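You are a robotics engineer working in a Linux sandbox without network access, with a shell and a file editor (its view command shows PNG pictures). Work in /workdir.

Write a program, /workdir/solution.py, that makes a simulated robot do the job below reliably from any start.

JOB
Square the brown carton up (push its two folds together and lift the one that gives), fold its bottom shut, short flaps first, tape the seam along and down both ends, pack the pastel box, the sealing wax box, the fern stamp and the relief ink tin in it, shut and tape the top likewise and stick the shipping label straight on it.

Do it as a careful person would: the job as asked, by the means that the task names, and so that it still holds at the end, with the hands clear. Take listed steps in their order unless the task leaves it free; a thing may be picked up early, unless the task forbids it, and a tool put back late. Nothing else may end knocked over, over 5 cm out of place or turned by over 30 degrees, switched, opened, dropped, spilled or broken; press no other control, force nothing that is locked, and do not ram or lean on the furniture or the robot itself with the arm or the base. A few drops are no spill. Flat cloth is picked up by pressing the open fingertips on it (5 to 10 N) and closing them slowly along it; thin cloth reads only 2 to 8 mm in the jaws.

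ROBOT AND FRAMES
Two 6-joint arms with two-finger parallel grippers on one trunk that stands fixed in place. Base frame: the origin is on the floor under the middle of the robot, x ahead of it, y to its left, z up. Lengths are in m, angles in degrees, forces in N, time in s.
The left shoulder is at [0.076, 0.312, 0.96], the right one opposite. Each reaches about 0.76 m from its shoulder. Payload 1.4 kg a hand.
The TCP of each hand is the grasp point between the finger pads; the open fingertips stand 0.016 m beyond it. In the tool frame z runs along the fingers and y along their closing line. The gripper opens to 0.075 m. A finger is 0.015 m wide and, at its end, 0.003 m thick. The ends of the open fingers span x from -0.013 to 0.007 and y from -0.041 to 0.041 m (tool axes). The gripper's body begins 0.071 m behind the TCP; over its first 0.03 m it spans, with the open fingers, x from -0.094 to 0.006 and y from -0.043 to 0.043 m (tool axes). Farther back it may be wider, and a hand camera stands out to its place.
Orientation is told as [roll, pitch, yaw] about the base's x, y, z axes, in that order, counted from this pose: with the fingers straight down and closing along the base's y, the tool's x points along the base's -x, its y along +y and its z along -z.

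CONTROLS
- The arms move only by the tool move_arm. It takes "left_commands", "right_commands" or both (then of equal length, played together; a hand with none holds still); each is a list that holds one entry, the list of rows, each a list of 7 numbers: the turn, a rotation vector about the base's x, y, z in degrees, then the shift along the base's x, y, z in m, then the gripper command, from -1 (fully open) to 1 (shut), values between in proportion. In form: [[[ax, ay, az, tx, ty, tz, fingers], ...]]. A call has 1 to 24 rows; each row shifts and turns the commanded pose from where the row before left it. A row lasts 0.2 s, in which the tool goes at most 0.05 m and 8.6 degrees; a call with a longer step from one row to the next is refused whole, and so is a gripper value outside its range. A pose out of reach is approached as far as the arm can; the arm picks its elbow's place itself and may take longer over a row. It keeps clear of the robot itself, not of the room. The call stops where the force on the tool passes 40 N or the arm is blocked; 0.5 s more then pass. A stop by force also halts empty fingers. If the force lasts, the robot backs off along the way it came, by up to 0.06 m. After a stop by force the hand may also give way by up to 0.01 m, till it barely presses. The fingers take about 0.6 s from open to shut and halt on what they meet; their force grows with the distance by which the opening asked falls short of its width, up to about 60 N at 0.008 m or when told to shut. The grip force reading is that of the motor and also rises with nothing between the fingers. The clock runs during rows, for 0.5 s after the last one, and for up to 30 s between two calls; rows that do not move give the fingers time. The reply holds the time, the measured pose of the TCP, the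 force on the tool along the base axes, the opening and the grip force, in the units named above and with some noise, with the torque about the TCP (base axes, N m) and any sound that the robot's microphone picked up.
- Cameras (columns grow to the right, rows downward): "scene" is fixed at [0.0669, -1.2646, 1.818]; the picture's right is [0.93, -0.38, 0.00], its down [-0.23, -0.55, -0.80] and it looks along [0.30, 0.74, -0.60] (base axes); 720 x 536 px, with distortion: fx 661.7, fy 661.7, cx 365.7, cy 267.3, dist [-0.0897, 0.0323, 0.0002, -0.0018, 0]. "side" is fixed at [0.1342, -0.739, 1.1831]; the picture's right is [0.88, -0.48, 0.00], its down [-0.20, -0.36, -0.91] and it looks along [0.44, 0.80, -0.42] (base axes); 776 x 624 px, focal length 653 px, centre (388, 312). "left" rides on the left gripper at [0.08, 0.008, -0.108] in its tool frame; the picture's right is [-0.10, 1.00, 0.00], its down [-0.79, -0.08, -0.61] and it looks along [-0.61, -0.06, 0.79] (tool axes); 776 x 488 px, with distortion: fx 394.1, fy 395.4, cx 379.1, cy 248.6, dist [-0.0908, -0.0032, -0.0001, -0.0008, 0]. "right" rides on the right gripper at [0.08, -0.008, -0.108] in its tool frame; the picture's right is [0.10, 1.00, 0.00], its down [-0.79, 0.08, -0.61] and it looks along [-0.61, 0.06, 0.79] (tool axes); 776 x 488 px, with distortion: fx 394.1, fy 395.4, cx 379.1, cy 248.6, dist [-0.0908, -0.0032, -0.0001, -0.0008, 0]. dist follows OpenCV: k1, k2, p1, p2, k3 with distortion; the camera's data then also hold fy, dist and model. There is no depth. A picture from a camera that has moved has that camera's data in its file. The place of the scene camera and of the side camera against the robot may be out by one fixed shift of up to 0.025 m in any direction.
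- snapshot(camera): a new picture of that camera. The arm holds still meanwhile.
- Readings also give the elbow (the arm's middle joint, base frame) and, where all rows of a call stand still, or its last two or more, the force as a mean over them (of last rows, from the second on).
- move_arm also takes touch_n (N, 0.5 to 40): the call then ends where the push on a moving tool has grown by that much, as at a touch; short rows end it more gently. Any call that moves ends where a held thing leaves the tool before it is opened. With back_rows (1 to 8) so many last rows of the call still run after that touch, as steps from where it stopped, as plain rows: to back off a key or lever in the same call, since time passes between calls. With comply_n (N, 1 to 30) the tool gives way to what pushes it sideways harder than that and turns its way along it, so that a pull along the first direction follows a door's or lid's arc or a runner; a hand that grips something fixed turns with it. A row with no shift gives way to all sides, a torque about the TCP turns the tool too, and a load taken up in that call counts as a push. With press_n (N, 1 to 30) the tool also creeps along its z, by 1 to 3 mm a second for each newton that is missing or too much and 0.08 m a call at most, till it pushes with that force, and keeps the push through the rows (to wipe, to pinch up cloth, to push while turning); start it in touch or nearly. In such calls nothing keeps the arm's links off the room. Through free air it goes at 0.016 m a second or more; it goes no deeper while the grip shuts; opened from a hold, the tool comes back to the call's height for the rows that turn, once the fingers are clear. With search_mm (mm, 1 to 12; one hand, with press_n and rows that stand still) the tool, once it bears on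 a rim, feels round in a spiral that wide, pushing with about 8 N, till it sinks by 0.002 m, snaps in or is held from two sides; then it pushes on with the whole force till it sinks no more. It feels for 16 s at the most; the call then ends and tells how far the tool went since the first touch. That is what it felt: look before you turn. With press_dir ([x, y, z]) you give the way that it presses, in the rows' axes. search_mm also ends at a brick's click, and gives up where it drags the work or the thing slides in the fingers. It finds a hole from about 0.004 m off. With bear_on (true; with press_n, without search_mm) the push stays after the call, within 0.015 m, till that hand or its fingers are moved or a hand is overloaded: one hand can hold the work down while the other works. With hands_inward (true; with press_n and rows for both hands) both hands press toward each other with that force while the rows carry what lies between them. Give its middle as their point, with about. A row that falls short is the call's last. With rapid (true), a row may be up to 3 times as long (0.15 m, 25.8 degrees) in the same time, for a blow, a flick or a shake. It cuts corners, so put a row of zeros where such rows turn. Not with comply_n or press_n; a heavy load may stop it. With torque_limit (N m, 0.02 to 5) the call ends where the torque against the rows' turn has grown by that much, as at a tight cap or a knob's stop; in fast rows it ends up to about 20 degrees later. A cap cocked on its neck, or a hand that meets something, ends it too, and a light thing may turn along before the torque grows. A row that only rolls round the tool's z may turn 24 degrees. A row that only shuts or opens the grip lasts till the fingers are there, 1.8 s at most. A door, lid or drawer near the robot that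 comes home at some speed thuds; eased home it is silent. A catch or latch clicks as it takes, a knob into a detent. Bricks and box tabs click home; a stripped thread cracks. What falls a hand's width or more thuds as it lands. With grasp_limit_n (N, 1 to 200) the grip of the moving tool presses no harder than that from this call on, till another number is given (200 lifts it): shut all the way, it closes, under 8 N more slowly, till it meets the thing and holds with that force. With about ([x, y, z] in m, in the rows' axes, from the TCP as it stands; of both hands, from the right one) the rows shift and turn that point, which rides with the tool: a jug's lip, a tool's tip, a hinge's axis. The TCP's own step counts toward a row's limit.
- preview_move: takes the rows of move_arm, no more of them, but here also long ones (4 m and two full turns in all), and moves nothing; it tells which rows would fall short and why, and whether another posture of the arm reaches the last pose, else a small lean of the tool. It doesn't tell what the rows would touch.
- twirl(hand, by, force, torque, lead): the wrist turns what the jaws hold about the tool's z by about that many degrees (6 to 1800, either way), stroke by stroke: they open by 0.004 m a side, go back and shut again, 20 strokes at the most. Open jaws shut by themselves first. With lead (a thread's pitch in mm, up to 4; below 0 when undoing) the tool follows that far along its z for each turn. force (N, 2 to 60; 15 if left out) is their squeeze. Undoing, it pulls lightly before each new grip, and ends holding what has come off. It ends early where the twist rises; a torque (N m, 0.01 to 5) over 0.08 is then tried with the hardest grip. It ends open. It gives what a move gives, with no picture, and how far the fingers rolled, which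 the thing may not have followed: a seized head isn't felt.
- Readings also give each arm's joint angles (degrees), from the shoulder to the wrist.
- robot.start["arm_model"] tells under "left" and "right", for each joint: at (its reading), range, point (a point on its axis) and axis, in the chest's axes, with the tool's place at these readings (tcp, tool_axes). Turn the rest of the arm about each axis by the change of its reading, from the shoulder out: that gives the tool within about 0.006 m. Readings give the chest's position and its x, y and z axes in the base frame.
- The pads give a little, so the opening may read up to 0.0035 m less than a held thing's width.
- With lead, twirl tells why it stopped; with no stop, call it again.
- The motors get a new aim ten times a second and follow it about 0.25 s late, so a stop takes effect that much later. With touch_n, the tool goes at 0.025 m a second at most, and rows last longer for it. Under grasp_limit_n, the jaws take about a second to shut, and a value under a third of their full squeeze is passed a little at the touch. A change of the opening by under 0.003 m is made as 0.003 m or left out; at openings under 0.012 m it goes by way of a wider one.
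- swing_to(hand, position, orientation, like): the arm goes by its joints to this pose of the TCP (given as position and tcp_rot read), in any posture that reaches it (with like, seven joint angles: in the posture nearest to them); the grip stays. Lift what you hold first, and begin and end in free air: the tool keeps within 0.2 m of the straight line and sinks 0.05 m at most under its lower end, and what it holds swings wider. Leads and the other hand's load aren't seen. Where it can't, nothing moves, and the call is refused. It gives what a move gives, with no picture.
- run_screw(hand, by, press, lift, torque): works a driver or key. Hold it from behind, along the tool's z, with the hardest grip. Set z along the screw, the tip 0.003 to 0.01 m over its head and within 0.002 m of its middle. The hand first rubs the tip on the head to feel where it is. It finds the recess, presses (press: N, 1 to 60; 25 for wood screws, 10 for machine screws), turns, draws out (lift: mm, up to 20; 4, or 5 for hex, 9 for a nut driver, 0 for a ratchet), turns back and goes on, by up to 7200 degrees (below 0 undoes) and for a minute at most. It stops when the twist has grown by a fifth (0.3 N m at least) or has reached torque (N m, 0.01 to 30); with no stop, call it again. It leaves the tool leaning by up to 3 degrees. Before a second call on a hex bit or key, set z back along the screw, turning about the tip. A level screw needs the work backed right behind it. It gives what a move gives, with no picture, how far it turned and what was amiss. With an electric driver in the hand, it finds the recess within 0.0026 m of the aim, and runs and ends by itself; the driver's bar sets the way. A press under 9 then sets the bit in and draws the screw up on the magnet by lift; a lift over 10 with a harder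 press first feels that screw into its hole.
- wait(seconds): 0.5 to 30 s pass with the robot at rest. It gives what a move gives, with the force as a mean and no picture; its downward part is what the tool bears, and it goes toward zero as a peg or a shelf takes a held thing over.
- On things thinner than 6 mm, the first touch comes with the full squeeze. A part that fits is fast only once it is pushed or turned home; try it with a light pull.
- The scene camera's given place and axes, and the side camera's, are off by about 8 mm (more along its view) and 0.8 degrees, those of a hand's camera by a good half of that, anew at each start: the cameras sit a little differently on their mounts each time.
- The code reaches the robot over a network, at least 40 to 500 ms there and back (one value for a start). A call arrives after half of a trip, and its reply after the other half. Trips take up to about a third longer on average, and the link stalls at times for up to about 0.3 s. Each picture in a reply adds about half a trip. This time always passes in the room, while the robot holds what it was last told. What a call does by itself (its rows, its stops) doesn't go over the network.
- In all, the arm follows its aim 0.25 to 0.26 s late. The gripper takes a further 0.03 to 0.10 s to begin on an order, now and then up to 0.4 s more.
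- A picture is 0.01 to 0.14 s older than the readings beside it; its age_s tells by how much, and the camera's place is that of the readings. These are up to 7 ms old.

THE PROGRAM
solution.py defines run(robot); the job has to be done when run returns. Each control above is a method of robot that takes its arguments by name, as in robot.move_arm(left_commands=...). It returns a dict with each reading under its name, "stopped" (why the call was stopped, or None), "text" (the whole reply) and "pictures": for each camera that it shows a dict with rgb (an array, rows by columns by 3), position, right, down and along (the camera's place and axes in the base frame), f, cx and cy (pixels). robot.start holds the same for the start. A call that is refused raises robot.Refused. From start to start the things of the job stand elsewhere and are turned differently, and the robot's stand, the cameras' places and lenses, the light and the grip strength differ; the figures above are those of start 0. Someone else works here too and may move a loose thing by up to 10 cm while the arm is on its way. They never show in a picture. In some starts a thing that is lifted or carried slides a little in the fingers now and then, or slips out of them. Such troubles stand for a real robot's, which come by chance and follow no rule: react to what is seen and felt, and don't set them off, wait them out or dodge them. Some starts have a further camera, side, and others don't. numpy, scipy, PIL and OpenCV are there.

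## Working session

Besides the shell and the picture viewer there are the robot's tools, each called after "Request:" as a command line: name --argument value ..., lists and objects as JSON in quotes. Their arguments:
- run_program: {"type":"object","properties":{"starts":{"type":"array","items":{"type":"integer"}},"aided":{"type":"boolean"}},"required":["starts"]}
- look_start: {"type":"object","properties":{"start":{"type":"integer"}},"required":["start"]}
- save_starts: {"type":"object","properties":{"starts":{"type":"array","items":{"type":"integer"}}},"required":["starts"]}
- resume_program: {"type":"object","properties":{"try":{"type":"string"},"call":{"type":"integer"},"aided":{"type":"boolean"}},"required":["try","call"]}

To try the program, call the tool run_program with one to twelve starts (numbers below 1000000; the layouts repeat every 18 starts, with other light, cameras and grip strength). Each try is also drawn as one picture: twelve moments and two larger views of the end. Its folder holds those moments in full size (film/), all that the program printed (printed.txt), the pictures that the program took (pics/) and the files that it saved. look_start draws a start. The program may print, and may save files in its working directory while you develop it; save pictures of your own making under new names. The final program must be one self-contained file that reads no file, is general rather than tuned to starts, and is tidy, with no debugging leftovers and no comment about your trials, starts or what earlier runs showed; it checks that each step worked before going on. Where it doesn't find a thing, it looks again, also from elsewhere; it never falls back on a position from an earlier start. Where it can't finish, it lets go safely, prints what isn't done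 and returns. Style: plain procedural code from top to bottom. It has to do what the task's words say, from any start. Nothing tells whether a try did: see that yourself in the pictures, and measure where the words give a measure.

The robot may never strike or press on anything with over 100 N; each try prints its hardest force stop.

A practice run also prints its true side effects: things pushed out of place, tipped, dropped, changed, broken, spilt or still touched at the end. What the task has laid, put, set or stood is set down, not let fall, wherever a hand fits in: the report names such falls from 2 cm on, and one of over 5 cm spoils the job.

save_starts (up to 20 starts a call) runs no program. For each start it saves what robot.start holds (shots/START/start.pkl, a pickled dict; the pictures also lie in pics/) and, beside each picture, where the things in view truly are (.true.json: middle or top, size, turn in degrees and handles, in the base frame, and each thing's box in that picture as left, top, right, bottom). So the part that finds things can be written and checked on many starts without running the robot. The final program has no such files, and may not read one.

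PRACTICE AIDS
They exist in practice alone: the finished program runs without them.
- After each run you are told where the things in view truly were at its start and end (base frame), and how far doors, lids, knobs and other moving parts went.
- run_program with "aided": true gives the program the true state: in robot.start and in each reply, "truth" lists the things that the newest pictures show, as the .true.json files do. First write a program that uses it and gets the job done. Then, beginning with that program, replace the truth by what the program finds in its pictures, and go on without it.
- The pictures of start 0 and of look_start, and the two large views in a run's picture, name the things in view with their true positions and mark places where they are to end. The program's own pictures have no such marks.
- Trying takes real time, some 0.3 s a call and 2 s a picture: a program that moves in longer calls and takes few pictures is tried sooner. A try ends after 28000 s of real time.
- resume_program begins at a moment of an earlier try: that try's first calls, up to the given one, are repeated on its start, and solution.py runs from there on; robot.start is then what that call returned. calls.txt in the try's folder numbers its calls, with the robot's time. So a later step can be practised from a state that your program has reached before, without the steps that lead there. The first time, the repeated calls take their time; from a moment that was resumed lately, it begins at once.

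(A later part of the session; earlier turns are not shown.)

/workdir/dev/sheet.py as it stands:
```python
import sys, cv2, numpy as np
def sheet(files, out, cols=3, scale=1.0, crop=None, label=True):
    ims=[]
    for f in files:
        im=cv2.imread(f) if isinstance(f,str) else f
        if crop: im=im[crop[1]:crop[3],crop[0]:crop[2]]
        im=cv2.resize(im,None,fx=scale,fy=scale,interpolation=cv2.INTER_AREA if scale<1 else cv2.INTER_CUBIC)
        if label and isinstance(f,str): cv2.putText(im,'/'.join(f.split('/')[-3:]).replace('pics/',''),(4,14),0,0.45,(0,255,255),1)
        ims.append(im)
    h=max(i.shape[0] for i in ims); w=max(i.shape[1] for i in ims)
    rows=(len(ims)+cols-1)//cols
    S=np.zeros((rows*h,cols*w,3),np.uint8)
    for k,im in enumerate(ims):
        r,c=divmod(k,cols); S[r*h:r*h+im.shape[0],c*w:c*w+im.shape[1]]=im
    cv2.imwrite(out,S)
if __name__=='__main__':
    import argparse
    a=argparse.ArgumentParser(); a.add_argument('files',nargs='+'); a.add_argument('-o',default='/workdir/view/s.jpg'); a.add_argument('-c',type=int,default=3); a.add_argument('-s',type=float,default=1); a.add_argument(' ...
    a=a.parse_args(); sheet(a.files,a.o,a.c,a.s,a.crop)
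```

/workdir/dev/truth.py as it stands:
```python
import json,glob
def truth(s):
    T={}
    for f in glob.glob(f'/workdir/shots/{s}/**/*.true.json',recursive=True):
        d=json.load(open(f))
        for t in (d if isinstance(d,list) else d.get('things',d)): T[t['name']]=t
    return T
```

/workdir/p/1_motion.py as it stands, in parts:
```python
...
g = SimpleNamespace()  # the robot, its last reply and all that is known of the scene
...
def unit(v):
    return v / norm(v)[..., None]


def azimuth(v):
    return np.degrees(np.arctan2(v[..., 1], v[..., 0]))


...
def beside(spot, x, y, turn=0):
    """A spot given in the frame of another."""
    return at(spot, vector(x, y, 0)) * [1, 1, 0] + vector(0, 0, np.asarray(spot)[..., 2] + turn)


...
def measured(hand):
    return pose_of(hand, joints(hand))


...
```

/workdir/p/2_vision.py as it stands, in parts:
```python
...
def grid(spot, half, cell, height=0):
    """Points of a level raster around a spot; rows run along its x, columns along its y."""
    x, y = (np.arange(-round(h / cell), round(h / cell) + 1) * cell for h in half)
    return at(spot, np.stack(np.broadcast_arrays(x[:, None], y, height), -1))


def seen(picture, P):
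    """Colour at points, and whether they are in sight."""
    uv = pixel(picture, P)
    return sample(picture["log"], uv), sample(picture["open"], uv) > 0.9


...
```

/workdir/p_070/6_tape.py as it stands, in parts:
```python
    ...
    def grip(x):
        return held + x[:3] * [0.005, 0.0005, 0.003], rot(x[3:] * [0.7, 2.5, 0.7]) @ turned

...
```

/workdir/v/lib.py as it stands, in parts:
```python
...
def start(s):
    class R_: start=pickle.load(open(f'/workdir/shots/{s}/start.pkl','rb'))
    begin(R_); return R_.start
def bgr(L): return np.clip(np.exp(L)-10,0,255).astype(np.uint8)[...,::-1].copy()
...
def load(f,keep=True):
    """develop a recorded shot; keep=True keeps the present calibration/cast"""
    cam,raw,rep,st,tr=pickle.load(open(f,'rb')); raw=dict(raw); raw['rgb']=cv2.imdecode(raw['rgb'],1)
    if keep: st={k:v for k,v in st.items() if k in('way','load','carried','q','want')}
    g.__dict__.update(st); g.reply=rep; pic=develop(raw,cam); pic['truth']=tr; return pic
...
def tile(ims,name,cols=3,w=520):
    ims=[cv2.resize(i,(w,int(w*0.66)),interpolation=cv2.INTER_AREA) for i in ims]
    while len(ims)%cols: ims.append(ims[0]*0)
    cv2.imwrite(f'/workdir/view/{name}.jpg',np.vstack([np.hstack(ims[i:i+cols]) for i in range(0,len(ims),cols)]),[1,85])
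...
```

```bash
cd /workdir; dev/lg 072_start0 "" 175 | grep -v "  fit \[" | head -190
```

```text
resumed /workdir/runs/070_start0/mark10.pkl
== 10 fold_long_flaps  t=468.1 real=0
t473.4 L 513,-16,1006 e1,0,-1/0 F0,0,0 m23 w44.4  | c480,-81,841 psi45 th87 
t477.6 R 432,-134,1016 e3,3,-1/0 F0,0,0 m31 w45.3 
   LOCATED 477,-78,45 sq88 fl1,-3,94,85 moved1 err -3,3,-0.0 th87
t482.5 R 432,-136,1018 e3,1,2/1 F0,0,0 m31 w45.3 
t483.7 R 429,-138,1018 e0,-1,2/0 F0,0,-1 m31 w45.3 
t485.8 L 510,-19,967 e0,0,0/0 F0,0,0 m29 w44.4 R 431,-135,974 e0,0,-2/0 F0,0,0 m37 w45.3 
t487.5 L 497,-36,968 e-2,-4,-1/1 F-1,-2,-1 m29 w44.7 R 446,-123,974 e3,1,-2/0 F2,2,-1 m34 w45.5  | c479,-84,841 psi46 th87 bb5 fb6
      est 9,8 2,3
t488.9 L 495,-38,968 e5,4,0/1 F-2,-2,-1 m30 w44.9 R 451,-117,973 e-2,-4,-1/1 F3,3,-3 m32 w45.5  | c480,-83,841 psi46 th87 bb8 fb11
      est 14,15 3,5
t490.4 L 494,-39,968 e6,5,1/2 F-3,-3,-1 m30 w44.9 R 455,-113,971 e-2,-3,0/1 F4,5,-4 m31 w42.9  | c481,-82,841 psi46 th87 bb11 fb16
      est 16,22 5,8
t491.8 L 492,-41,967 e5,4,1/2 F-5,-3,-2 m30 w42.2 R 464,-104,965 e2,1,-2/0 F4,4,-4 m31 w42.9  | c481,-82,841 psi46 th87 bb14 fb30
      est 21,36 6,7
t493.8 L 488,-44,965 e4,4,1/1 F-4,-5,-3 m31 w39.6 R 466,-102,960 e1,0,-2/1 F4,4,-4 m30 w40.0  | c479,-84,841 psi46 th87 bb17 fb38
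      est 27,42 7,7
t495.2 L 479,-52,959 e-3,-3,-2/1 F-4,-4,-4 m31 w37.0 R 469,-99,955 e1,0,-3/1 F3,4,-5 m30 w37.2  | c479,-84,841 psi47 th87 bb32 fb45
      est 42,48 7,7
t496.8 L 473,-58,941 e-2,0,-3/1 F-2,-3,-5 m33 w31.0 R 474,-93,936 e1,0,-5/1 F2,2,-6 m31 w30.1  | c477,-85,841 psi47 th87 bb52 fb66 ft3
      est 62,69 6,6
t498.5 L 475,-59,927 e4,1,3/1 F0,-2,-6 m36 w20.5 R 475,-93,916 e1,-1,-4/1 F0,1,-4 m33 w19.8  | c477,-85,841 psi47 th87 bb65 fb84 ft3
      est 74,88 6,4
t499.9 L 477,-62,925 e6,0,7/2 F0,-2,-8 m36 w20.2 R 475,-92,915 e1,0,-4/1 F0,0,-3 m33 w19.6  | c477,-85,841 psi47 th87 bb66 fb85 ft3
      est 76,88 8,3
t501.3 L 476,-62,923 e5,0,5/2 F-2,0,-8 m36 w20.5 R 475,-93,914 e1,0,-5/1 F0,0,-2 m33 w19.6  | c478,-85,841 psi47 th87 bb68 fb86 ft3
      est 79,89 9,2
t513.1 L 485,-52,988 e0,0,-4/1 F-1,1,1 m26 w20.0 R 465,-101,981 e1,1,-2/0 F-1,-1,2 m28 w20.0  | c477,-84,841 psi48 th87 bb39 fb51
t514.6 L 477,-47,1058 e-1,0,2/0 F0,0,0 m26 w20.0 
t519.7 L 385,-2,1121 e2,0,-2/1 F0,-1,-1 m9 w20.0 
   LOCATED 475,-81,48 sq87 fl54,40,90,86 moved6 err -2,3,-0.1 th87
== 11 tape_seam  t=519.7 real=118
t525.0 R 460,-104,1034 e1,0,-1/0 F0,0,0 m28 w20.0 
t529.5 R 496,-551,820 e0,-1,0/0 F0,0,-1 m10 w60.1 
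   gun fit [42] [40] [-0.754 -0.065  0.051]
t532.9 R 511,-535,743 e-1,3,-2/1 F0,0,0 m11 w60.1 
t534.2 R 513,-539,744 e1,0,-1/0 F0,0,1 m11 w60.1 
t536.6 R 514,-539,745 e2,-1,0/1 F0,0,1 m11 w21.8 
   roll shift 2.6000000000000885 0.5819311
t540.1 R 512,-539,863 e3,1,-2/0 F-1,0,0 m3 w21.8 
   roll shift 0.20000000000010287 0.5753975
t545.7 L 440,-49,982 e0,0,0/0 F1,-1,-1 m32 
   LOCATED 473,-80,47 sq86 fl52,38,90,86 moved3 err -4,4,-0.8 th87
t551.2 L 438,-47,942 e-1,1,-1/1 F1,-1,-3 m37 w65.1  | c477,-84,841 psi48 th87 bb48 fb51
t552.8 L 437,-46,931 e-2,2,-3/1 F0,0,-5 m38 w52.4  | c475,-86,841 psi48 th87 bb58 fb63
t554.4 L 436,-44,919 e-3,4,-5/2 F1,-1,-9 m39 w44.4  | c474,-87,841 psi48 th87 bb72 fb76
t556.0 L 435,-45,903 e-4,3,-7/2 F1,-1,-10 m40 w44.2  | c474,-87,841 psi48 th87 
t557.6 L 436,-45,903 e-3,4,-7/2 F0,0,-11 m40 w44.2 
   shut [-0.003  0.004 -0.007]
t565.2 R 677,-291,1020 e-2,4,-18/3 F0,0,-1 m-5 w21.8 
t567.3 R 687,-272,981 e1,2,3/1 F0,0,-1 m3 w21.8 
      roller 2,-138,4 true 8,-138,16
   roll shift -1.5999999999998862 0.59454703
   LOCATED 471,-83,48 sq85 fl90,90,90,90 moved3 err -3,4,-0.3 th87
t574.0 R 683,-270,977 e2,1,1/0 F0,0,-1 m4 w21.8 
      roller 0,-136,-1 true 6,-136,7
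t576.1 L 435,-50,904 e-1,1,-6/0 F0,0,-9 m40 w44.2 R 672,-262,974 e3,-2,-2/1 F-2,2,-1 m10 w21.8 
      roller 0,-120,-2 true 6,-122,6
   TEXT ['heard: rip']
t577.8 L 437,-52,904 e1,-1,-6/0 F1,-1,-10 m40 w44.2 R 668,-252,973 e-1,8,-4/3 F-3,1,-1 m10 w21.8  | c466,-77,841 psi50 th87 
      roller 1,-106,3 true -4,-121,11
   TEXT ['heard: rip']
t579.6 R 668,-252,988 e-2,9,-7/3 F-3,1,0 m9 w21.8  | c466,-76,841 psi50 th87 
      roller 0,-106,18 true -3,-123,24
   TEXT ['heard: rip']
t581.3 R 668,-252,1003 e-1,8,-10/3 F-3,1,0 m7 w21.8  | c467,-76,841 psi50 th87 
      roller 0,-106,33 true -3,-122,38
t582.9 L 436,-51,903 e0,0,-8/0 F-2,2,-8 m40 w44.2 R 672,-259,1011 e1,4,-7/1 F0,-1,0 m5 w21.8  | c466,-76,841 psi50 th87 
      roller 0,-118,36 true -2,-129,44
t585.3 R 667,-254,1055 e3,2,-1/0 F0,0,-1 m4 w21.8 
      roller 2,-128,63 true -3,-139,73
t587.7 R 646,-235,1080 e3,3,-2/1 F0,-1,-1 m11 w21.8 
      roller 1,-116,75 true -4,-127,84
t590.5 R 609,-204,1091 e2,3,-1/1 F0,-1,0 m23 w21.8 
      roller 0,-85,75 true -3,-97,83
t592.0 R 609,-204,1077 e2,2,-4/0 F0,0,-1 m25 w21.8 
      roller -2,-87,60 true -5,-98,70
   TEXT ['heard: rip']
t593.3 R 608,-202,1073 e5,-1,-8/1 F0,0,-3 m26 w21.8 
      roller 0,-87,54 true -7,-99,64
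t596.3 R 570,-167,1074 e7,-3,-7/1 F0,1,-4 m35 w21.8 
      roller 0,-36,55 true -1,-47,64
   TEXT ['heard: snap, rip']
t598.2 L 434,-38,942 e-1,-2,2/1 F0,0,0 m43 w44.2 
t601.0 L 475,9,935 e-1,1,-1/1 F0,0,0 m21 
t602.2 L 476,1,918 e1,1,0/0 F0,0,0 m21 
t604.0 L 475,2,900 e0,2,-6/2 F0,0,-7 m21 
t608.6 R 493,-95,1090 e5,0,-7/1 F0,0,-4 m47 w21.8 
      roller -1,33,56 true 0,23,64
   TEXT ['heard: snap, rip, rip']
t613.3 R 414,-26,1099 e3,-2,-7/2 F1,1,-6 m54 w21.8 
      roller -6,84,57 true -2,73,65
t615.0 R 408,-14,1107 e1,1,-1/0 F1,0,-1 m54 w21.8 
      roller 3,91,65 true 7,82,71
t618.0 R 364,24,1114 e2,1,4/1 F-1,0,1 m52 w21.8 
      roller 4,96,79 true 7,88,85
t621.8 R 309,73,1081 e4,2,1/0 F-2,-1,2 m47 w21.8 
      roller 2,116,71 true 8,108,76
t624.9 R 276,99,1041 e3,1,1/0 F-2,0,1 m43 w21.8 
      roller -1,128,55 true 4,120,60
t626.8 R 278,101,1019 e4,2,2/0 F-2,0,1 m40 w21.8 
      roller 1,128,33 true 5,121,38
t628.2 L 470,2,899 e-5,2,-7/3 F-1,1,-9 m21 R 280,97,1015 e0,4,2/1 F2,-2,0 m39 w21.8 
      roller 2,124,28 true 9,120,33
   TEXT ['heard: snap, rip']
t629.8 L 460,3,899 e-16,3,-7/6 F-1,1,-11 m21 R 281,96,1014 e2,4,4/1 F2,-4,1 m38 w21.8  | c467,-77,841 psi50 th87 
      roller 2,122,27 true 9,119,32
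   TEXT ['heard: rip']
t631.4 R 289,84,997 e5,-1,3/1 F1,-3,1 m36 w21.8  | c474,-83,841 psi52 th87 
      roller -5,113,7 true 4,120,11
t633.1 L 467,0,899 e-8,0,-7/3 F1,-1,-10 m21 R 286,90,991 e2,1,0/0 F-2,0,2 m36 w21.8 
      roller -1,123,-3 true 6,125,1
t634.9 R 296,82,1009 e3,0,2/0 F-2,-1,1 m37 w21.8 
      roller 1,129,1 true 8,133,4
t637.0 R 313,67,1022 e3,0,2/0 F-2,-1,2 m37 w21.8 
      roller 0,131,0 true 6,134,5
t639.2 R 335,47,1035 e3,1,3/1 F-1,-1,1 m38 w21.8 
      roller 1,134,1 true 9,137,6
t640.8 R 321,58,1032 e2,2,0/0 F-1,-1,1 m39 w21.8 
      roller -2,151,-2 true 7,152,3
t643.3 R 325,58,1126 e4,1,2/1 F-2,-2,3 m53 w21.8 
      roller 2,150,91 true 9,153,97
t645.0 L 475,-2,909 e-1,-2,-2/1 F0,0,-1 m21 
t646.6 L 493,71,968 e-1,0,0/0 F0,0,0 m15 
   TEXT ['heard: snap']
t649.7 R 521,-127,1158 e1,0,-1/1 F0,-1,1 m33 w21.8 
      roller -3,1,128 true -7,3,136
t652.1 R 621,-294,1131 e2,-1,1/0 F0,0,-1 m6 w21.8 
   roll shift -0.5999999999998923 0.62065005
t660.6 R 512,-539,859 e3,1,4/0 F-1,0,0 m4 w21.8 
t662.6 R 513,-540,768 e3,-1,3/0 F0,0,0 m11 w21.8 
t664.4 R 513,-540,746 e3,0,3/0 F0,0,0 m11 w21.8 
t666.0 R 512,-540,745 e3,0,0/0 F0,0,0 m11 w21.8 
t668.1 R 512,-540,745 e2,0,0/0 F0,0,0 m11 w59.8 
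t669.9 R 510,-538,818 e0,2,-2/1 F0,-1,1 m8 w59.8 
t674.3 L 365,-5,1125 e-2,2,-1/1 F1,-1,0 m16 
   LOCATED 473,-81,52 sq87 fl90,90,89,90 moved8 err -1,2,-0.3 th87
   heard ['rip', 'rip', 'rip', 'rip', 'snap', 'rip', 'snap', 'rip', 'rip', 'snap', 'rip', 'rip', 'snap']
== 12 topple  t=674.3 real=518
   spot lay the carton down [  0.51  -0.02 -20.  ] 5.0
t691.3 L 335,-74,908 e-1,1,-3/0 F0,0,0 m13 
t702.7 R 509,-211,911 e-1,2,0/1 F1,0,0 m5 
   LOCATED 471,-79,50 sq86 fl93,90,89,90 moved4 err -3,4,-1.8 th87
t707.9 L 345,-79,881 e0,-1,0/0 F1,0,-1 m13 R 498,-202,880 e3,2,-1/0 F1,0,0 m14 
t709.1 R 493,-204,883 e-2,-1,1/0 F0,0,0 m14 
t711.0 L 354,-87,882 e0,-2,1/1 F2,-1,-1 m13 R 484,-194,882 e-2,1,0/1 F-1,1,0 m14  | c472,-81,841 psi51 th87 
t712.9 L 355,-88,883 e1,-3,1/1 F4,-3,-1 m13 R 484,-194,882 e-1,2,0/0 F-4,3,0 m14  | c473,-81,842 psi52 th87 
t715.2 L 376,-43,914 e1,-2,-2/1 F3,-3,1 m23 R 499,-156,912 e0,2,-4/1 F-3,3,0 m21  | c487,-51,856 psi48 th87 tilt14 
t718.2 L 404,42,948 e0,-4,3/1 F3,-4,-1 m46 R 488,-102,944 e0,2,-2/1 F-2,5,-1 m38  | c483,-13,869 psi29 th87 tilt45 
t720.6 L 443,90,946 e-4,-3,-2/1 F-1,-3,2 m51 R 460,-74,946 e0,4,-2/1 F0,4,0 m44  | c474,6,862 psi5 th87 tilt32 
t723.1 L 468,83,938 e-5,-2,-2/1 F-2,-4,1 m30 R 419,-74,941 e4,3,2/1 F2,5,-2 m52  | c454,-4,852 psi-18 th87 tilt26 
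t724.8 L 485,76,922 e-5,-3,0/1 F-1,-4,0 m23 R 433,-79,922 e2,4,0/1 F1,3,1 m49  | c465,-7,834 psi-19 th87 tilt22 
t726.6 L 519,63,898 e-6,-3,-1/1 F-1,-4,0 m15 R 468,-91,897 e2,4,-2/1 F1,4,1 m46  | c487,-14,813 psi-19 th87 tilt9 
t728.5 L 548,52,873 e-3,-4,1/1 F-1,-4,0 m8 R 496,-101,876 e3,4,3/1 F2,4,0 m44  | c507,-22,795 psi-19 th87 
t730.0 L 551,52,869 e0,-5,1/0 F-2,-4,0 m8 R 498,-101,875 e5,4,7/1 F3,5,-3 m44  | c510,-22,794 psi-19 th87 
t732.0 L 550,57,869 e-1,1,-3/1 F0,0,1 m8 R 497,-105,874 e4,0,1/1 F1,1,-2 m44  | c508,-22,793 psi-19 th87 
t733.3 L 556,69,880 e-1,-1,-2/0 F0,1,1 m6 R 491,-118,884 e3,1,2/0 F0,0,0 m45 
t734.7 L 563,84,923 e1,-1,1/0 F0,0,0 m-3 R 485,-134,923 e3,-1,1/0 F1,1,-1 m43 
t736.2 L 542,89,946 e-1,0,-3/1 F1,0,0 m2 
t741.0 L 406,99,1128 e-2,2,1/0 F0,0,0 m10  | c508,-22,794 psi-18 th87 
   LOCATED 505,-21,-18 sq93 fl4,1,1,-1 moved6 err -3,1,0.2 th87
   spot pack the carton [0.43 0.02 0.  ] 5.0
== 13 stand_up  t=741.0 real=633
FAIL Traceback (most recent call last):
  File "solution.py", line 2140, in wrapped
    try: return _f(*a, **k)
                ~~^^^^^^^^^
  File "solution.py", line 1414, in stand_up
    park("right")
    ~~~~^^^^^^^^^
  File "solution.py", line 808, in park
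    eye = np.array(g.robot.start["pictures"]["scene"]["position"])
                   ~~~~~~~~~~~~~~~~~~~~~~~~~^^^^^^^^^
KeyError: 'scene'
```

View /workdir/runs/072_start0/film.png

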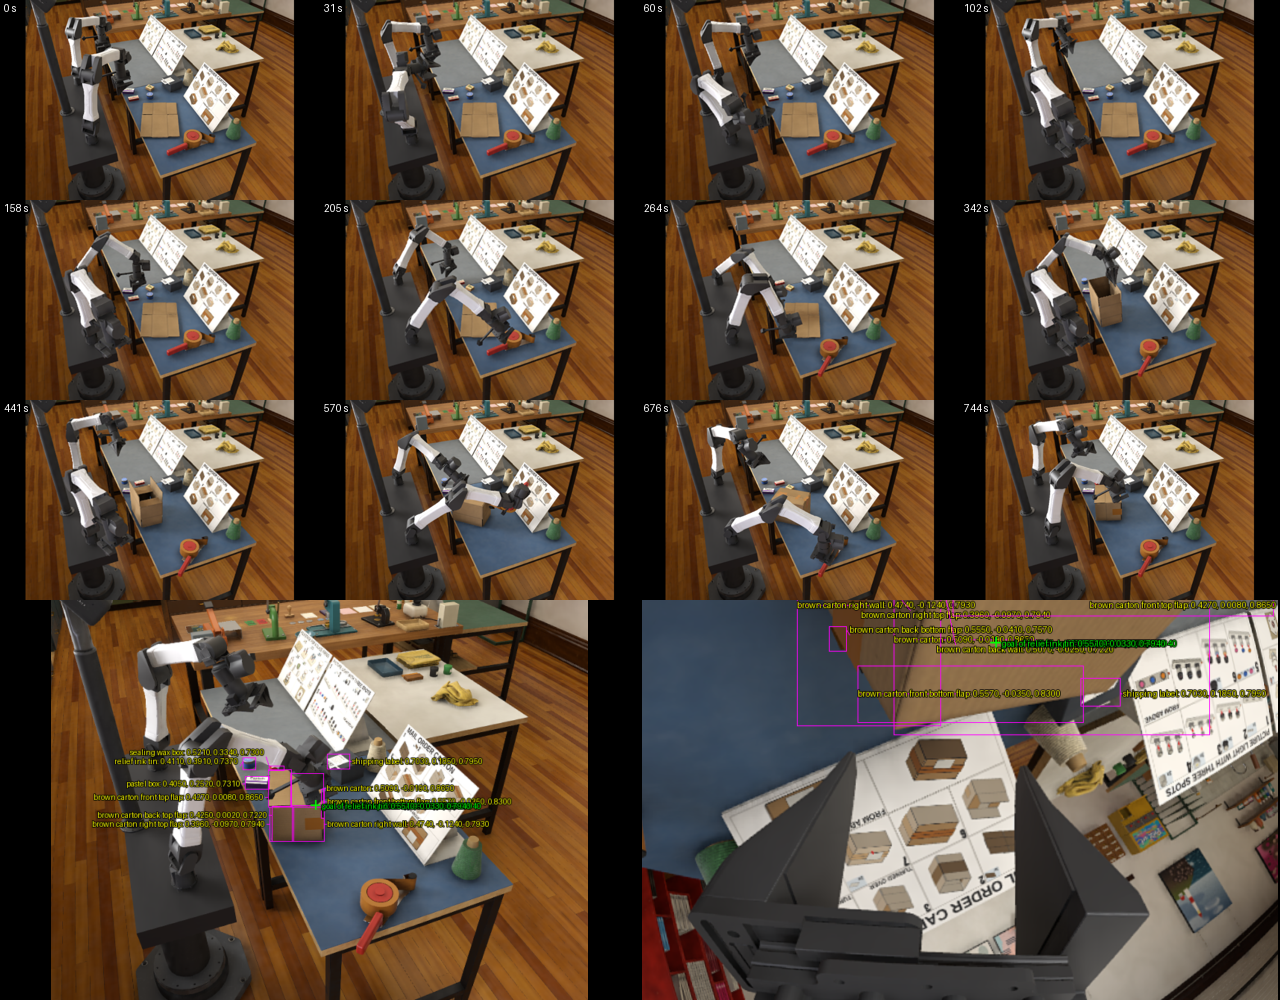

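```bash
cd /workdir; grep -n "heard" runs/054_start0/log.txt runs/060_start0/log.txt | cut -c1-150 | head -40; grep -n "shot" runs/072_start0/log.txt | tail -22 | tr '\n' ' '; cat > /tmp/t2.py <<'EOF'
exec(open('/workdir/v/lib.py').read())
start(0)
ims=[]
for n in sys.argv[2:]:
    cam,raw,rep,st,tr=pickle.load(open(f'/workdir/runs/{sys.argv[1]}/shot{int(n):03d}.pkl','rb')); im=cv2.imdecode(raw['rgb'],1)[...,::-1].copy()
    if cam=='scene': im=im[150:450,150:600]
    ims.append(im)
tile(ims,'t2',min(3,len(ims)),640)
EOF
cp /tmp/t2.py v/show.py
```

```text
runs/054_start0/log.txt:100:   TEXT ['heard: rip']
runs/054_start0/log.txt:116:   TEXT ['heard: rip']
runs/054_start0/log.txt:123:   TEXT ['heard: rip, rip']
runs/054_start0/log.txt:134:   TEXT ['heard: rip, rip, rip']
runs/054_start0/log.txt:138:   TEXT ['heard: rip, rip, rip']
runs/054_start0/log.txt:160:   TEXT ['heard: rip']
runs/054_start0/log.txt:164:   TEXT ['heard: rip']
runs/054_start0/log.txt:183:   TEXT ['heard: snap']
runs/060_start0/log.txt:143:   TEXT ['heard: rip']
runs/060_start0/log.txt:147:   TEXT ['heard: snap, rip']
runs/060_start0/log.txt:151:   TEXT ['heard: rip']
runs/060_start0/log.txt:167:   TEXT ['heard: rip']
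runs/060_start0/log.txt:174:   TEXT ['heard: rip, rip']
runs/060_start0/log.txt:187:   TEXT ['heard: rip, rip, rip']
runs/060_start0/log.txt:191:   TEXT ['heard: rip, rip, rip']
runs/060_start0/log.txt:210:   TEXT ['heard: rip']
runs/060_start0/log.txt:217:   TEXT ['heard: rip']
runs/060_start0/log.txt:241:   TEXT ['heard: snap']
37:   shot 4 right 38:   shot 5 scene 44:   shot 6 right 49:   shot 7 right 52:   shot 8 right 55:   shot 9 left 56:   shot 10 right 57:   shot 11 scene 69:   shot 12 right 71:   shot 13 left 72:   shot 14 right 73:   shot 15 scene 151:   shot 16 right 160:   shot 17 left 161:   shot 18 right 162:   shot 19 scene 170:   shot 20 left 171:   shot 21 right 172:   shot 22 scene 192:   shot 23 left 193:   shot 24 right 194:   shot 25 scene 
```

```bash
cd /workdir; python3 v/show.py 072_start0 13 15 17 19 23 25; sed -n 92,186p runs/054_start0/log.txt | cut -c1-150 | grep -v "^ *$" | head -100; grep -n "def tape" -A48 dev/m7.py 2>/dev/null | head -5; ls dev x
```

```text
      roller -117,-1,0 ('-123,-1,-11', 55) F 2,1,-1 
        c 463,-103,841 psi=49 
t253.0 L 435,-81,916 e8,-9,7/3 F1,0,-11 w44.0 R 667,-270,973 e-3,1,-1/2 F-3,3,-1 w21.8
      roller -115,0,1 ('-120,1,-8', 54) F 5,0,-1 
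        c 463,-103,841 psi=49 
t254.8 R 667,-269,986 e-3,1,-7/2 F-3,3,-1 w21.8
      roller -115,0,17 ('-121,2,6', 54) F 4,0,-1 
        c 462,-102,841 psi=49 
   TEXT ['heard: rip']
t256.6 R 668,-268,1005 e-3,3,-6/2 F-3,3,-1 w21.8
      roller -115,2,35 ('-122,1,23', 54) F 4,0,-1 
        c 462,-102,841 psi=49 
t258.3 L 431,-81,915 e4,-9,6/3 F-2,2,-10 w44.0 R 671,-273,1015 e-1,0,-1/1 F0,0,-1 w21.8
      roller -124,1,41 ('-127,5,31', 55) F 0,0,-1 
        c 462,-102,841 psi=49 
t260.5 R 664,-268,1044 e-2,0,-5/1 F0,0,-1 w21.8
      roller -129,0,57 ('-135,0,48', 61) F 0,0,-1 
        c 462,-102,841 psi=49 
t263.0 R 646,-251,1079 e1,-1,0/1 F0,1,-1 w21.8
      roller -123,3,76 ('-129,5,71', 68) F 0,0,-1 
        c 462,-102,841 psi=49 
t265.9 R 604,-218,1088 e-1,1,0/0 F0,0,-1 w21.8
      roller -86,0,75 ('-93,0,71', 73) F 0,0,-1 
        c 462,-102,841 psi=49 
   TEXT ['heard: rip']
t267.3 R 604,-218,1081 e0,0,3/1 F0,0,-3 w21.8
      roller -88,1,67 ('-95,3,64', 74) F 0,0,-3 
        c 462,-102,841 psi=49 
t268.5 R 600,-217,1081 e0,-3,5/1 F0,1,-5 w21.8
      roller -87,0,66 ('-94,0,63', 75) F 1,1,-5 
        c 462,-102,841 psi=49 
   TEXT ['heard: rip, rip']
t271.4 R 563,-184,1082 e4,-4,6/3 F0,1,-6 w21.8
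      roller -41,4,65 ('-47,3,64', 76) F 1,0,-6 
        c 462,-102,841 psi=49 
t273.4 L 424,-56,940 e-1,1,1/0 F0,0,0 w44.0
        c 462,-102,841 psi=49 
t276.2 L 464,-10,935 e-2,2,0/0 F0,0,1
        c 462,-102,841 psi=49 
t277.4 L 465,-19,918 e0,1,0/0 F0,0,0
t279.5 L 464,-20,907 e0,0,1/1 F0,0,-8
        c 461,-102,841 psi=49 
   TEXT ['heard: rip, rip, rip']
t284.1 R 482,-118,1093 e3,-4,0/1 F0,1,-6 w21.8
      roller 28,-2,61 ('22,1,64', 87) F 1,1,-6 
        c 461,-102,841 psi=49 
   TEXT ['heard: rip, rip, rip']
t288.8 R 398,-48,1096 e-2,-3,-6/1 F0,0,-4 w21.8
      roller 87,-8,58 ('84,-6,65', 101) F 0,0,-4 
        c 461,-102,841 psi=49 
t290.4 R 396,-38,1098 e-3,-1,-6/1 F0,-1,1 w21.8
      roller 90,-1,60 ('87,1,65', 102) F 0,-1,1 
        c 461,-102,841 psi=49 
t293.4 R 355,-1,1113 e-1,-1,7/1 F0,0,0 w21.8
      roller 93,7,81 ('93,7,90', 117) F 0,0,0 
        c 461,-102,841 psi=49 
t297.2 R 296,45,1078 e-1,1,2/0 F1,0,-1 w21.8
      roller 115,1,70 ('117,-1,80', 134) F -1,1,-1 
        c 461,-102,841 psi=49 
t301.2 R 261,74,1032 e1,-1,0/0 F-1,0,0 w21.8
      roller 125,0,53 ('127,-4,62', 147) F 1,-1,0 
        c 461,-102,841 psi=49 
t303.2 R 256,78,1006 e0,0,1/0 F0,0,0 w21.8
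      roller 127,0,31 ('130,-6,41', 149) F 0,0,0 
        c 461,-102,841 psi=49 
t305.3 L 455,-20,905 e-10,0,-1/2 F0,0,-11 R 264,70,1005 e1,-2,4/1 F3,-1,-1 w21.8
      roller 114,-2,32 ('121,-7,41', 149) F -3,1,-1 
        c 462,-102,841 psi=50 
   TEXT ['heard: rip']
t306.9 L 450,-19,904 e-15,1,-1/4 F-1,1,-12 R 266,70,999 e2,-2,3/1 F4,-3,-1 w21.8
      roller 113,0,26 ('119,-5,37', 150) F -5,1,-1 
        c 462,-102,841 psi=50 
   TEXT ['heard: rip']
t308.9 R 266,69,977 e1,-3,6/1 F5,-3,-2 w21.8
      roller 113,0,4 ('119,-4,14', 149) F -5,1,-2 
        c 462,-102,841 psi=50 
t310.8 L 455,-20,905 e-9,0,0/3 F1,-1,-10 R 262,73,970 e-1,-2,1/1 F1,0,-1 w21.8
      roller 120,0,-5 ('122,-5,4', 149) F -1,1,-1 
        c 462,-102,841 psi=50 
t313.3 R 281,58,1001 e0,-1,2/1 F1,0,-2 w21.8
      roller 127,2,-2 ('131,-2,7', 137) F -1,1,-2 
        c 462,-102,841 psi=50 
t315.5 R 301,40,1021 e1,0,4/1 F0,0,0 w21.8
      roller 130,3,1 ('132,1,10', 127) F 0,0,0 
        c 462,-102,841 psi=50 
t317.9 R 322,18,1031 e-1,-2,2/1 F1,1,-1 w21.8
      roller 131,-2,-1 ('130,-3,7', 118) F 0,1,-1 
        c 462,-102,841 psi=50 
t320.3 R 309,31,1025 e-1,-1,-4/0 F-1,-1,1 w21.8
      roller 150,-3,-7 ('149,-4,1', 117) F 0,-1,1 
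        c 462,-102,841 psi=50 
   TEXT ['heard: snap']
t322.7 R 312,31,1125 e0,-2,2/1 F-3,-2,3 w21.8
      roller 149,4,93 ('153,3,101', 117) F 1,-3,3 
        c 462,-102,841 psi=50 
89:def tape():
90-    c,a,f,th=upright(); hold0=g.want['left']; k=azimuth(f)
91-    def on(x,z,phi,n=0*Z,N=0,**kw): roll(c+x*a+z*Z,a,phi,n,N,**kw)
92-    on(-0.119,0,52,a,2,step=0.004,left=(*hold0[:2],-11*Z-2*a))
93-    on(-0.119,0,52,a,4.5,n_=3,left=(*hold0[:2],-12*Z-4*a))
dev:
b
cam.py
crop
e1.py
e10.py
e11.py
e12.py
e13.py
e14.py
e15.py
e16.py
e17.py
e18.py
e19.py
e2.py
e20.py
e21.py
e22.py
e23.py
e24.py
e25.py
e26.py
e27.py
e28.py
e29.py
e3.py
e30.py
e31.py
e32.py
e33.py
e34.py
e35.py
e36.py
e37.py
e38.py
e39.py
e4.py
e40.py
e41.py
e42.py
e5.py
e6.py
e7.py
e8.py
e9.py
ed.py
fric.py
geo.py
hull.py
ikv.py
lg
lg2
lib0.py
lib1.py
m1.py
m2.py
m3.py
m4.py
m5.py
m6.py
m7.py
m8.py
m9.py
mk
mock.py
pics
r
s1.py
sheet.py
truecam.py
truth.py

x:
a.py
all.py
c1.py
c2.py
pv.py
pv2.py
```

View /workdir/view/t2.jpg

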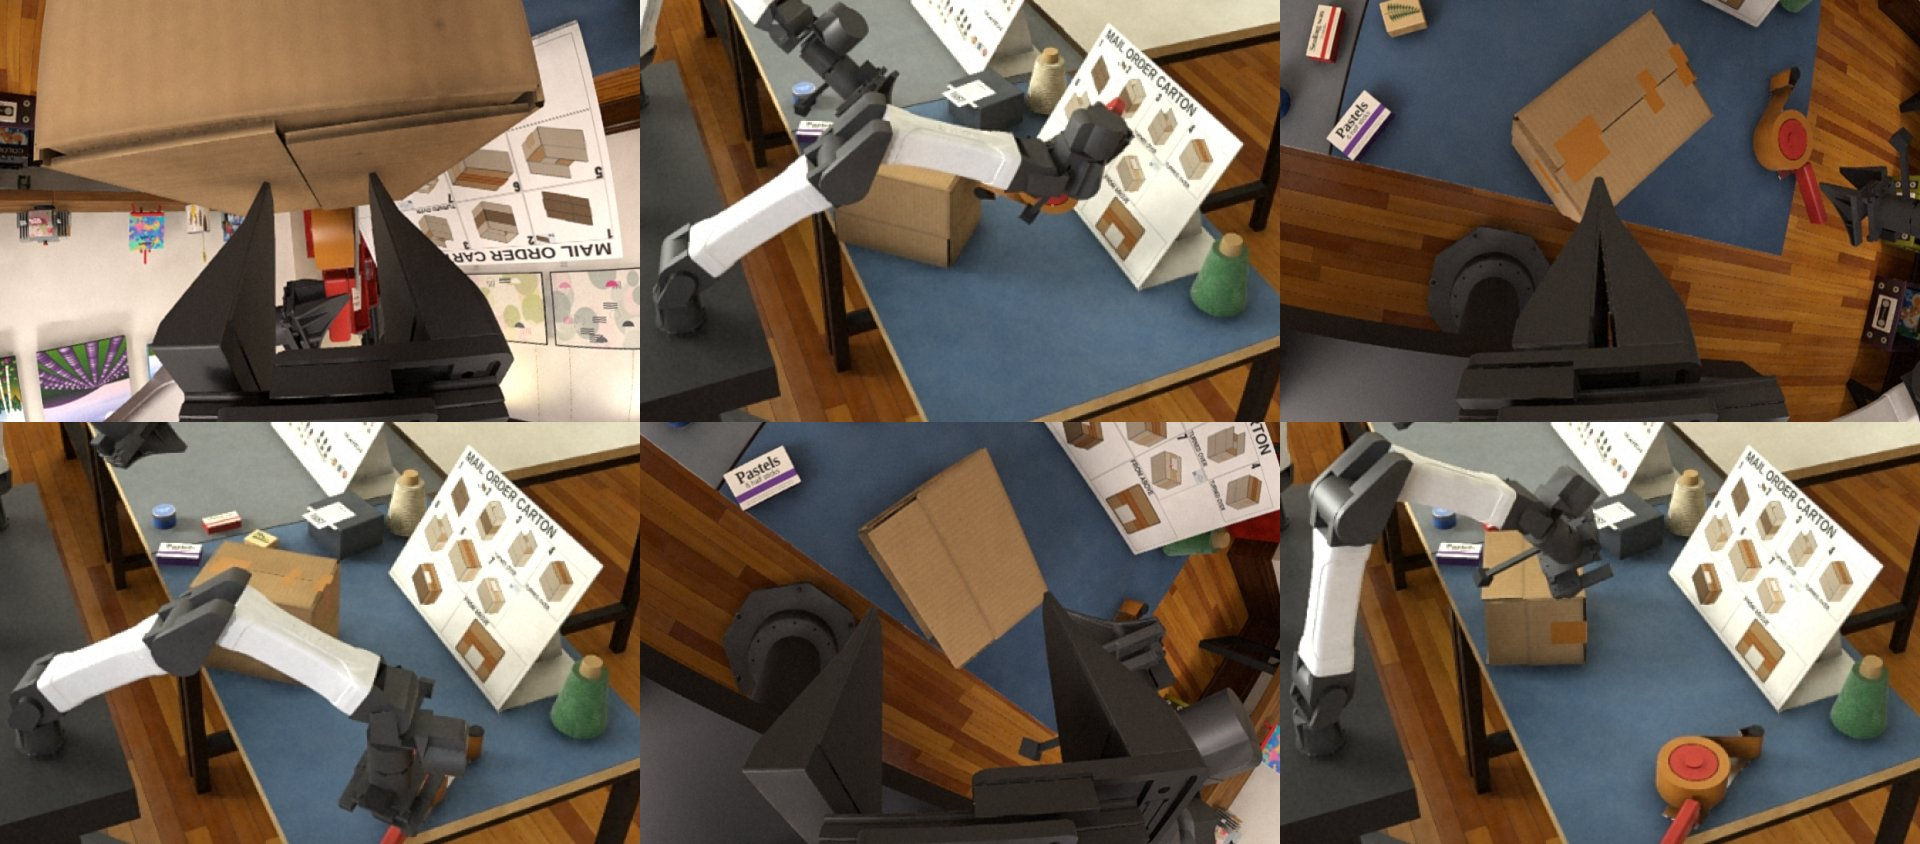

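```bash
cd /workdir; sed -n 89,125p dev/m7.py; sed -n 128,150p runs/060_start0/log.txt | cut -c1-140
```

```text
def tape():
    c,a,f,th=upright(); hold0=g.want['left']; k=azimuth(f)
    def on(x,z,phi,n=0*Z,N=0,**kw): roll(c+x*a+z*Z,a,phi,n,N,**kw)
    on(-0.119,0,52,a,2,step=0.004,left=(*hold0[:2],-11*Z-2*a))
    on(-0.119,0,52,a,4.5,n_=3,left=(*hold0[:2],-12*Z-4*a))
    on(-0.119,0.02,52,a,4.5); on(-0.119,0.036,52,a,4.5)
    on(-0.122,0.04,52,a,0,n_=3,left=hold0)
    on(-0.128,0.06,58); on(-0.116,0.075,64); on(-0.086,0.074,70)
    on(-0.084,0.064,70,-Z,2); on(-0.08,0.063,70,-Z,5)
    on(-0.03,0.063,70,-Z,5)
    az=azimuth(hold0[1][:,2])
    go(left=[press(c,a,0.04,0,az,48,up=0.005),press(c,a,0.05,0.01,az,52,up=0.03)]); angles()
    go(left=press(c,a,0.05,0.06,k-146,72,up=0.03),grip={'left':1}); angles()
    L=lambda F,up=0:press(c,a,0.045,0.053,k-146,72,F,up)
    go(left=L(0*Z,0.012)); settle('left',tol=0.003); go(left=L(-8*Z),n=4); angles()
    for x,phi in ((0.03,82),(0.082,98)): on(x,0.063,phi,-Z,5)
    on(0.085,0.065,100,-Z,0,n_=3)
    on(0.095,0.074,115); on(0.116,0.072,132); snap('scene'); on(0.129,0.055,145); on(0.128,0.032,147); snap('side')
    on(0.119,0.028,147,-a,2,left=L(-10*Z+2*a)); on(0.119,0.025,147,-a,4.5,n_=3,left=L(-11*Z+4*a))
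    on(0.119,0.002,147,-a,4.5)
    on(0.122,0.0,147,-a,0,n_=3,left=L(-9*Z))
    on(0.129,0.0,135); on(0.131,0.0,125); on(0.133,0.0,115); snap('side')
    on(0.15,0.0,115); on(0.15,0.09,115,step=0.015)
    go(left=L(0*Z,0.005),n=3); go(left=press(c,a,0.08,0.12,k-146,65,up=0.06)); on(0,0.13,80,step=0.03); snap('left')
def gundown():
    o,M=g.m['park']; g.m['bias']=np.zeros(3)
    c,a,f,th=upright(); go(right=gunpose(c-0.16*a-0.06*f+0.11*Z,a,72),step=0.03,turn=6)
    go(right=held(o+0.11*Z,M),joint=True,step=0.03,turn=6); go(right=held(o+0.02*Z,M),step=0.025); go(right=held(o-0.002*Z,M),step=0.006); release()
def tips(h,P,n,beta,pitch,rho,F=0,gap=0):
    """n: outward normal of the wall"""
    s=SIDE[h]; r=np.cross(s*n,Z)*cosd(pitch)-Z*sind(pitch); z=-n*cosd(beta)+r*sind(beta)
    R=axes(z,x=-n*sind(beta)-r*cosd(beta))@rv(s*rho*Z); m=-n@R
    return P+gap*n-R@[np.clip(m[0]*0.03,-0.012,0.007),0.003*np.clip(m[1]*4,-1,1),0.016],R,-F*n
t706.5 L 432,-68,852 e-3,3,-2/1 F1,-2,-10 w43.8
       ft=85 c 470,-101,772 psi=50 
t708.2 L 432,-68,847 e-3,3,6/1 F5,-4,-16 w43.6
        c 470,-101,772 psi=50 
t709.8 L 431,-68,847 e-3,3,6/1 F5,-4,-17 w43.6
        c 470,-101,772 psi=50 
t716.9 R 674,-321,968 e1,-1,2/1 F0,1,0 w21.8
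      roller -163,-40,51 ('-169,-39,43', 61) F 0,0,0 
        c 470,-102,772 psi=50 
t719.2 R 687,-280,906 e0,-1,0/1 F0,1,0 w21.8
      roller -134,-1,1 ('-139,1,-8', 56) F 0,1,0 
        c 470,-102,772 psi=50 
t721.0 L 432,-68,847 e-2,3,6/1 F6,-5,-16 w43.8 R 675,-269,903 e0,0,-2/1 F-1,2,-1 w21.8
      roller -117,-1,0 ('-122,3,-9', 54) F 2,1,-1 
        c 470,-102,772 psi=50 
   TEXT ['heard: rip']
t722.6 L 433,-68,847 e-2,3,6/1 F7,-6,-18 w43.8 R 674,-268,903 e-2,1,-3/1 F-3,4,-1 w21.8
      roller -115,-1,-1 ('-121,1,-10', 55) F 5,1,-1 
        c 470,-102,772 psi=50 
   TEXT ['heard: snap, rip']
t724.5 R 674,-268,920 e-2,0,-6/1 F-4,3,-1 w21.8
      roller -115,0,17 ('-121,2,8', 54) F 5,0,-1 
        c 470,-102,772 psi=50 
```

```bash
cd /workdir; cat > /tmp/t3.py <<'EOF'
exec(open('/workdir/v/lib.py').read())
start(0)
for n in (6,7,8,12,16):
    pic=load(f'/workdir/runs/072_start0/shot{n:03d}.pkl',False); t=pic['truth']['red tape gun']
    H=np.array(t['handles'][0]); d=unit(np.array(t['centre'])-H)
    if g.grip:
        p,R=measured('right'); F=R@g.grip[1].T; o=p-F@g.grip[0]
        print(n,'H err',(1000*(H-(o+F@[0.06,0,0]))).round(),'centre in gun',(1000*(np.array(t['centre'])-o)@F).round(1),'H in gun',(1000*(H-o)@F).round(1), 'dir',azimuth(d@F).round(1), {k:v for k,v in t.items() if k not in('box',)})
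# rectified view of the head
pic=load('/workdir/runs/072_start0/shot006.pkl',False); t=pic['truth']['red tape gun']; print(g.gun)
ims=[]
for f,h in (('072_start0/shot006',0.054),('072_start0/shot017',0.054),('070_start0/shot022',0.054),('070_start4/shot024',0.054)):
    pic=load(f'/workdir/runs/{f}.pkl',False); P=grid(beside(g.gun,0.25,0),(0.075,0.075),0.0003,h); im=bgr(seen(pic,P)[0])
    im=cv2.convertScaleAbs(im,alpha=1.8)
    for k in range(0,501,33): im[k,:6]=255; im[:6,k]=255
    ims.append(im)
cv2.imwrite('/workdir/view/t3.jpg',np.hstack(ims))
EOF
python3 /tmp/t3.py
```

```text
7 H err [ 4. -1.  2.] centre in gun [155.9  14.6   2. ] H in gun [62.4 -3.6  2.3] dir 11.0 {'name': 'red tape gun', 'centre': [0.546, -0.491, 0.749], 'size': [0.307, 0.125, 0.058], 'yaw': 40.0, 'tilt': 0, 'foot_top_z': [0.72, 0.778], 'handles': [[0.486, -0.565, 0.749]]}
8 H err [ 0. -2.  3.] centre in gun [151.6  15.7   0.8] H in gun [58.8 -2.   2.5] dir 10.8 {'name': 'red tape gun', 'centre': [0.544, -0.492, 0.868], 'size': [0.307, 0.125, 0.058], 'yaw': 40.0, 'tilt': 0, 'foot_top_z': [0.839, 0.898], 'handles': [[0.484, -0.565, 0.869]]}
12 H err [ 1. -2. 13.] centre in gun [142.2  12.4  -2.1] H in gun [48.4 -6.3  0.6] dir 11.3 {'name': 'red tape gun', 'centre': [0.672, -0.261, 0.938], 'size': [0.307, 0.125, 0.058], 'yaw': 135.0, 'tilt': 91, 'foot_top_z': [0.778, 1.098], 'handles': [[0.702, -0.293, 1.023]]}
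16 H err [-0.  1. 11.] centre in gun [143.3  14.   -1.8] H in gun [50.3 -4.3 -0.6] dir 11.1 {'name': 'red tape gun', 'centre': [0.619, -0.295, 1.083], 'size': [0.307, 0.125, 0.058], 'yaw': 133.0, 'tilt': 91, 'foot_top_z': [0.917, 1.248], 'handles': [[0.627, -0.304, 1.177]]}
[ 0.42  -0.613 39.59 ]
```

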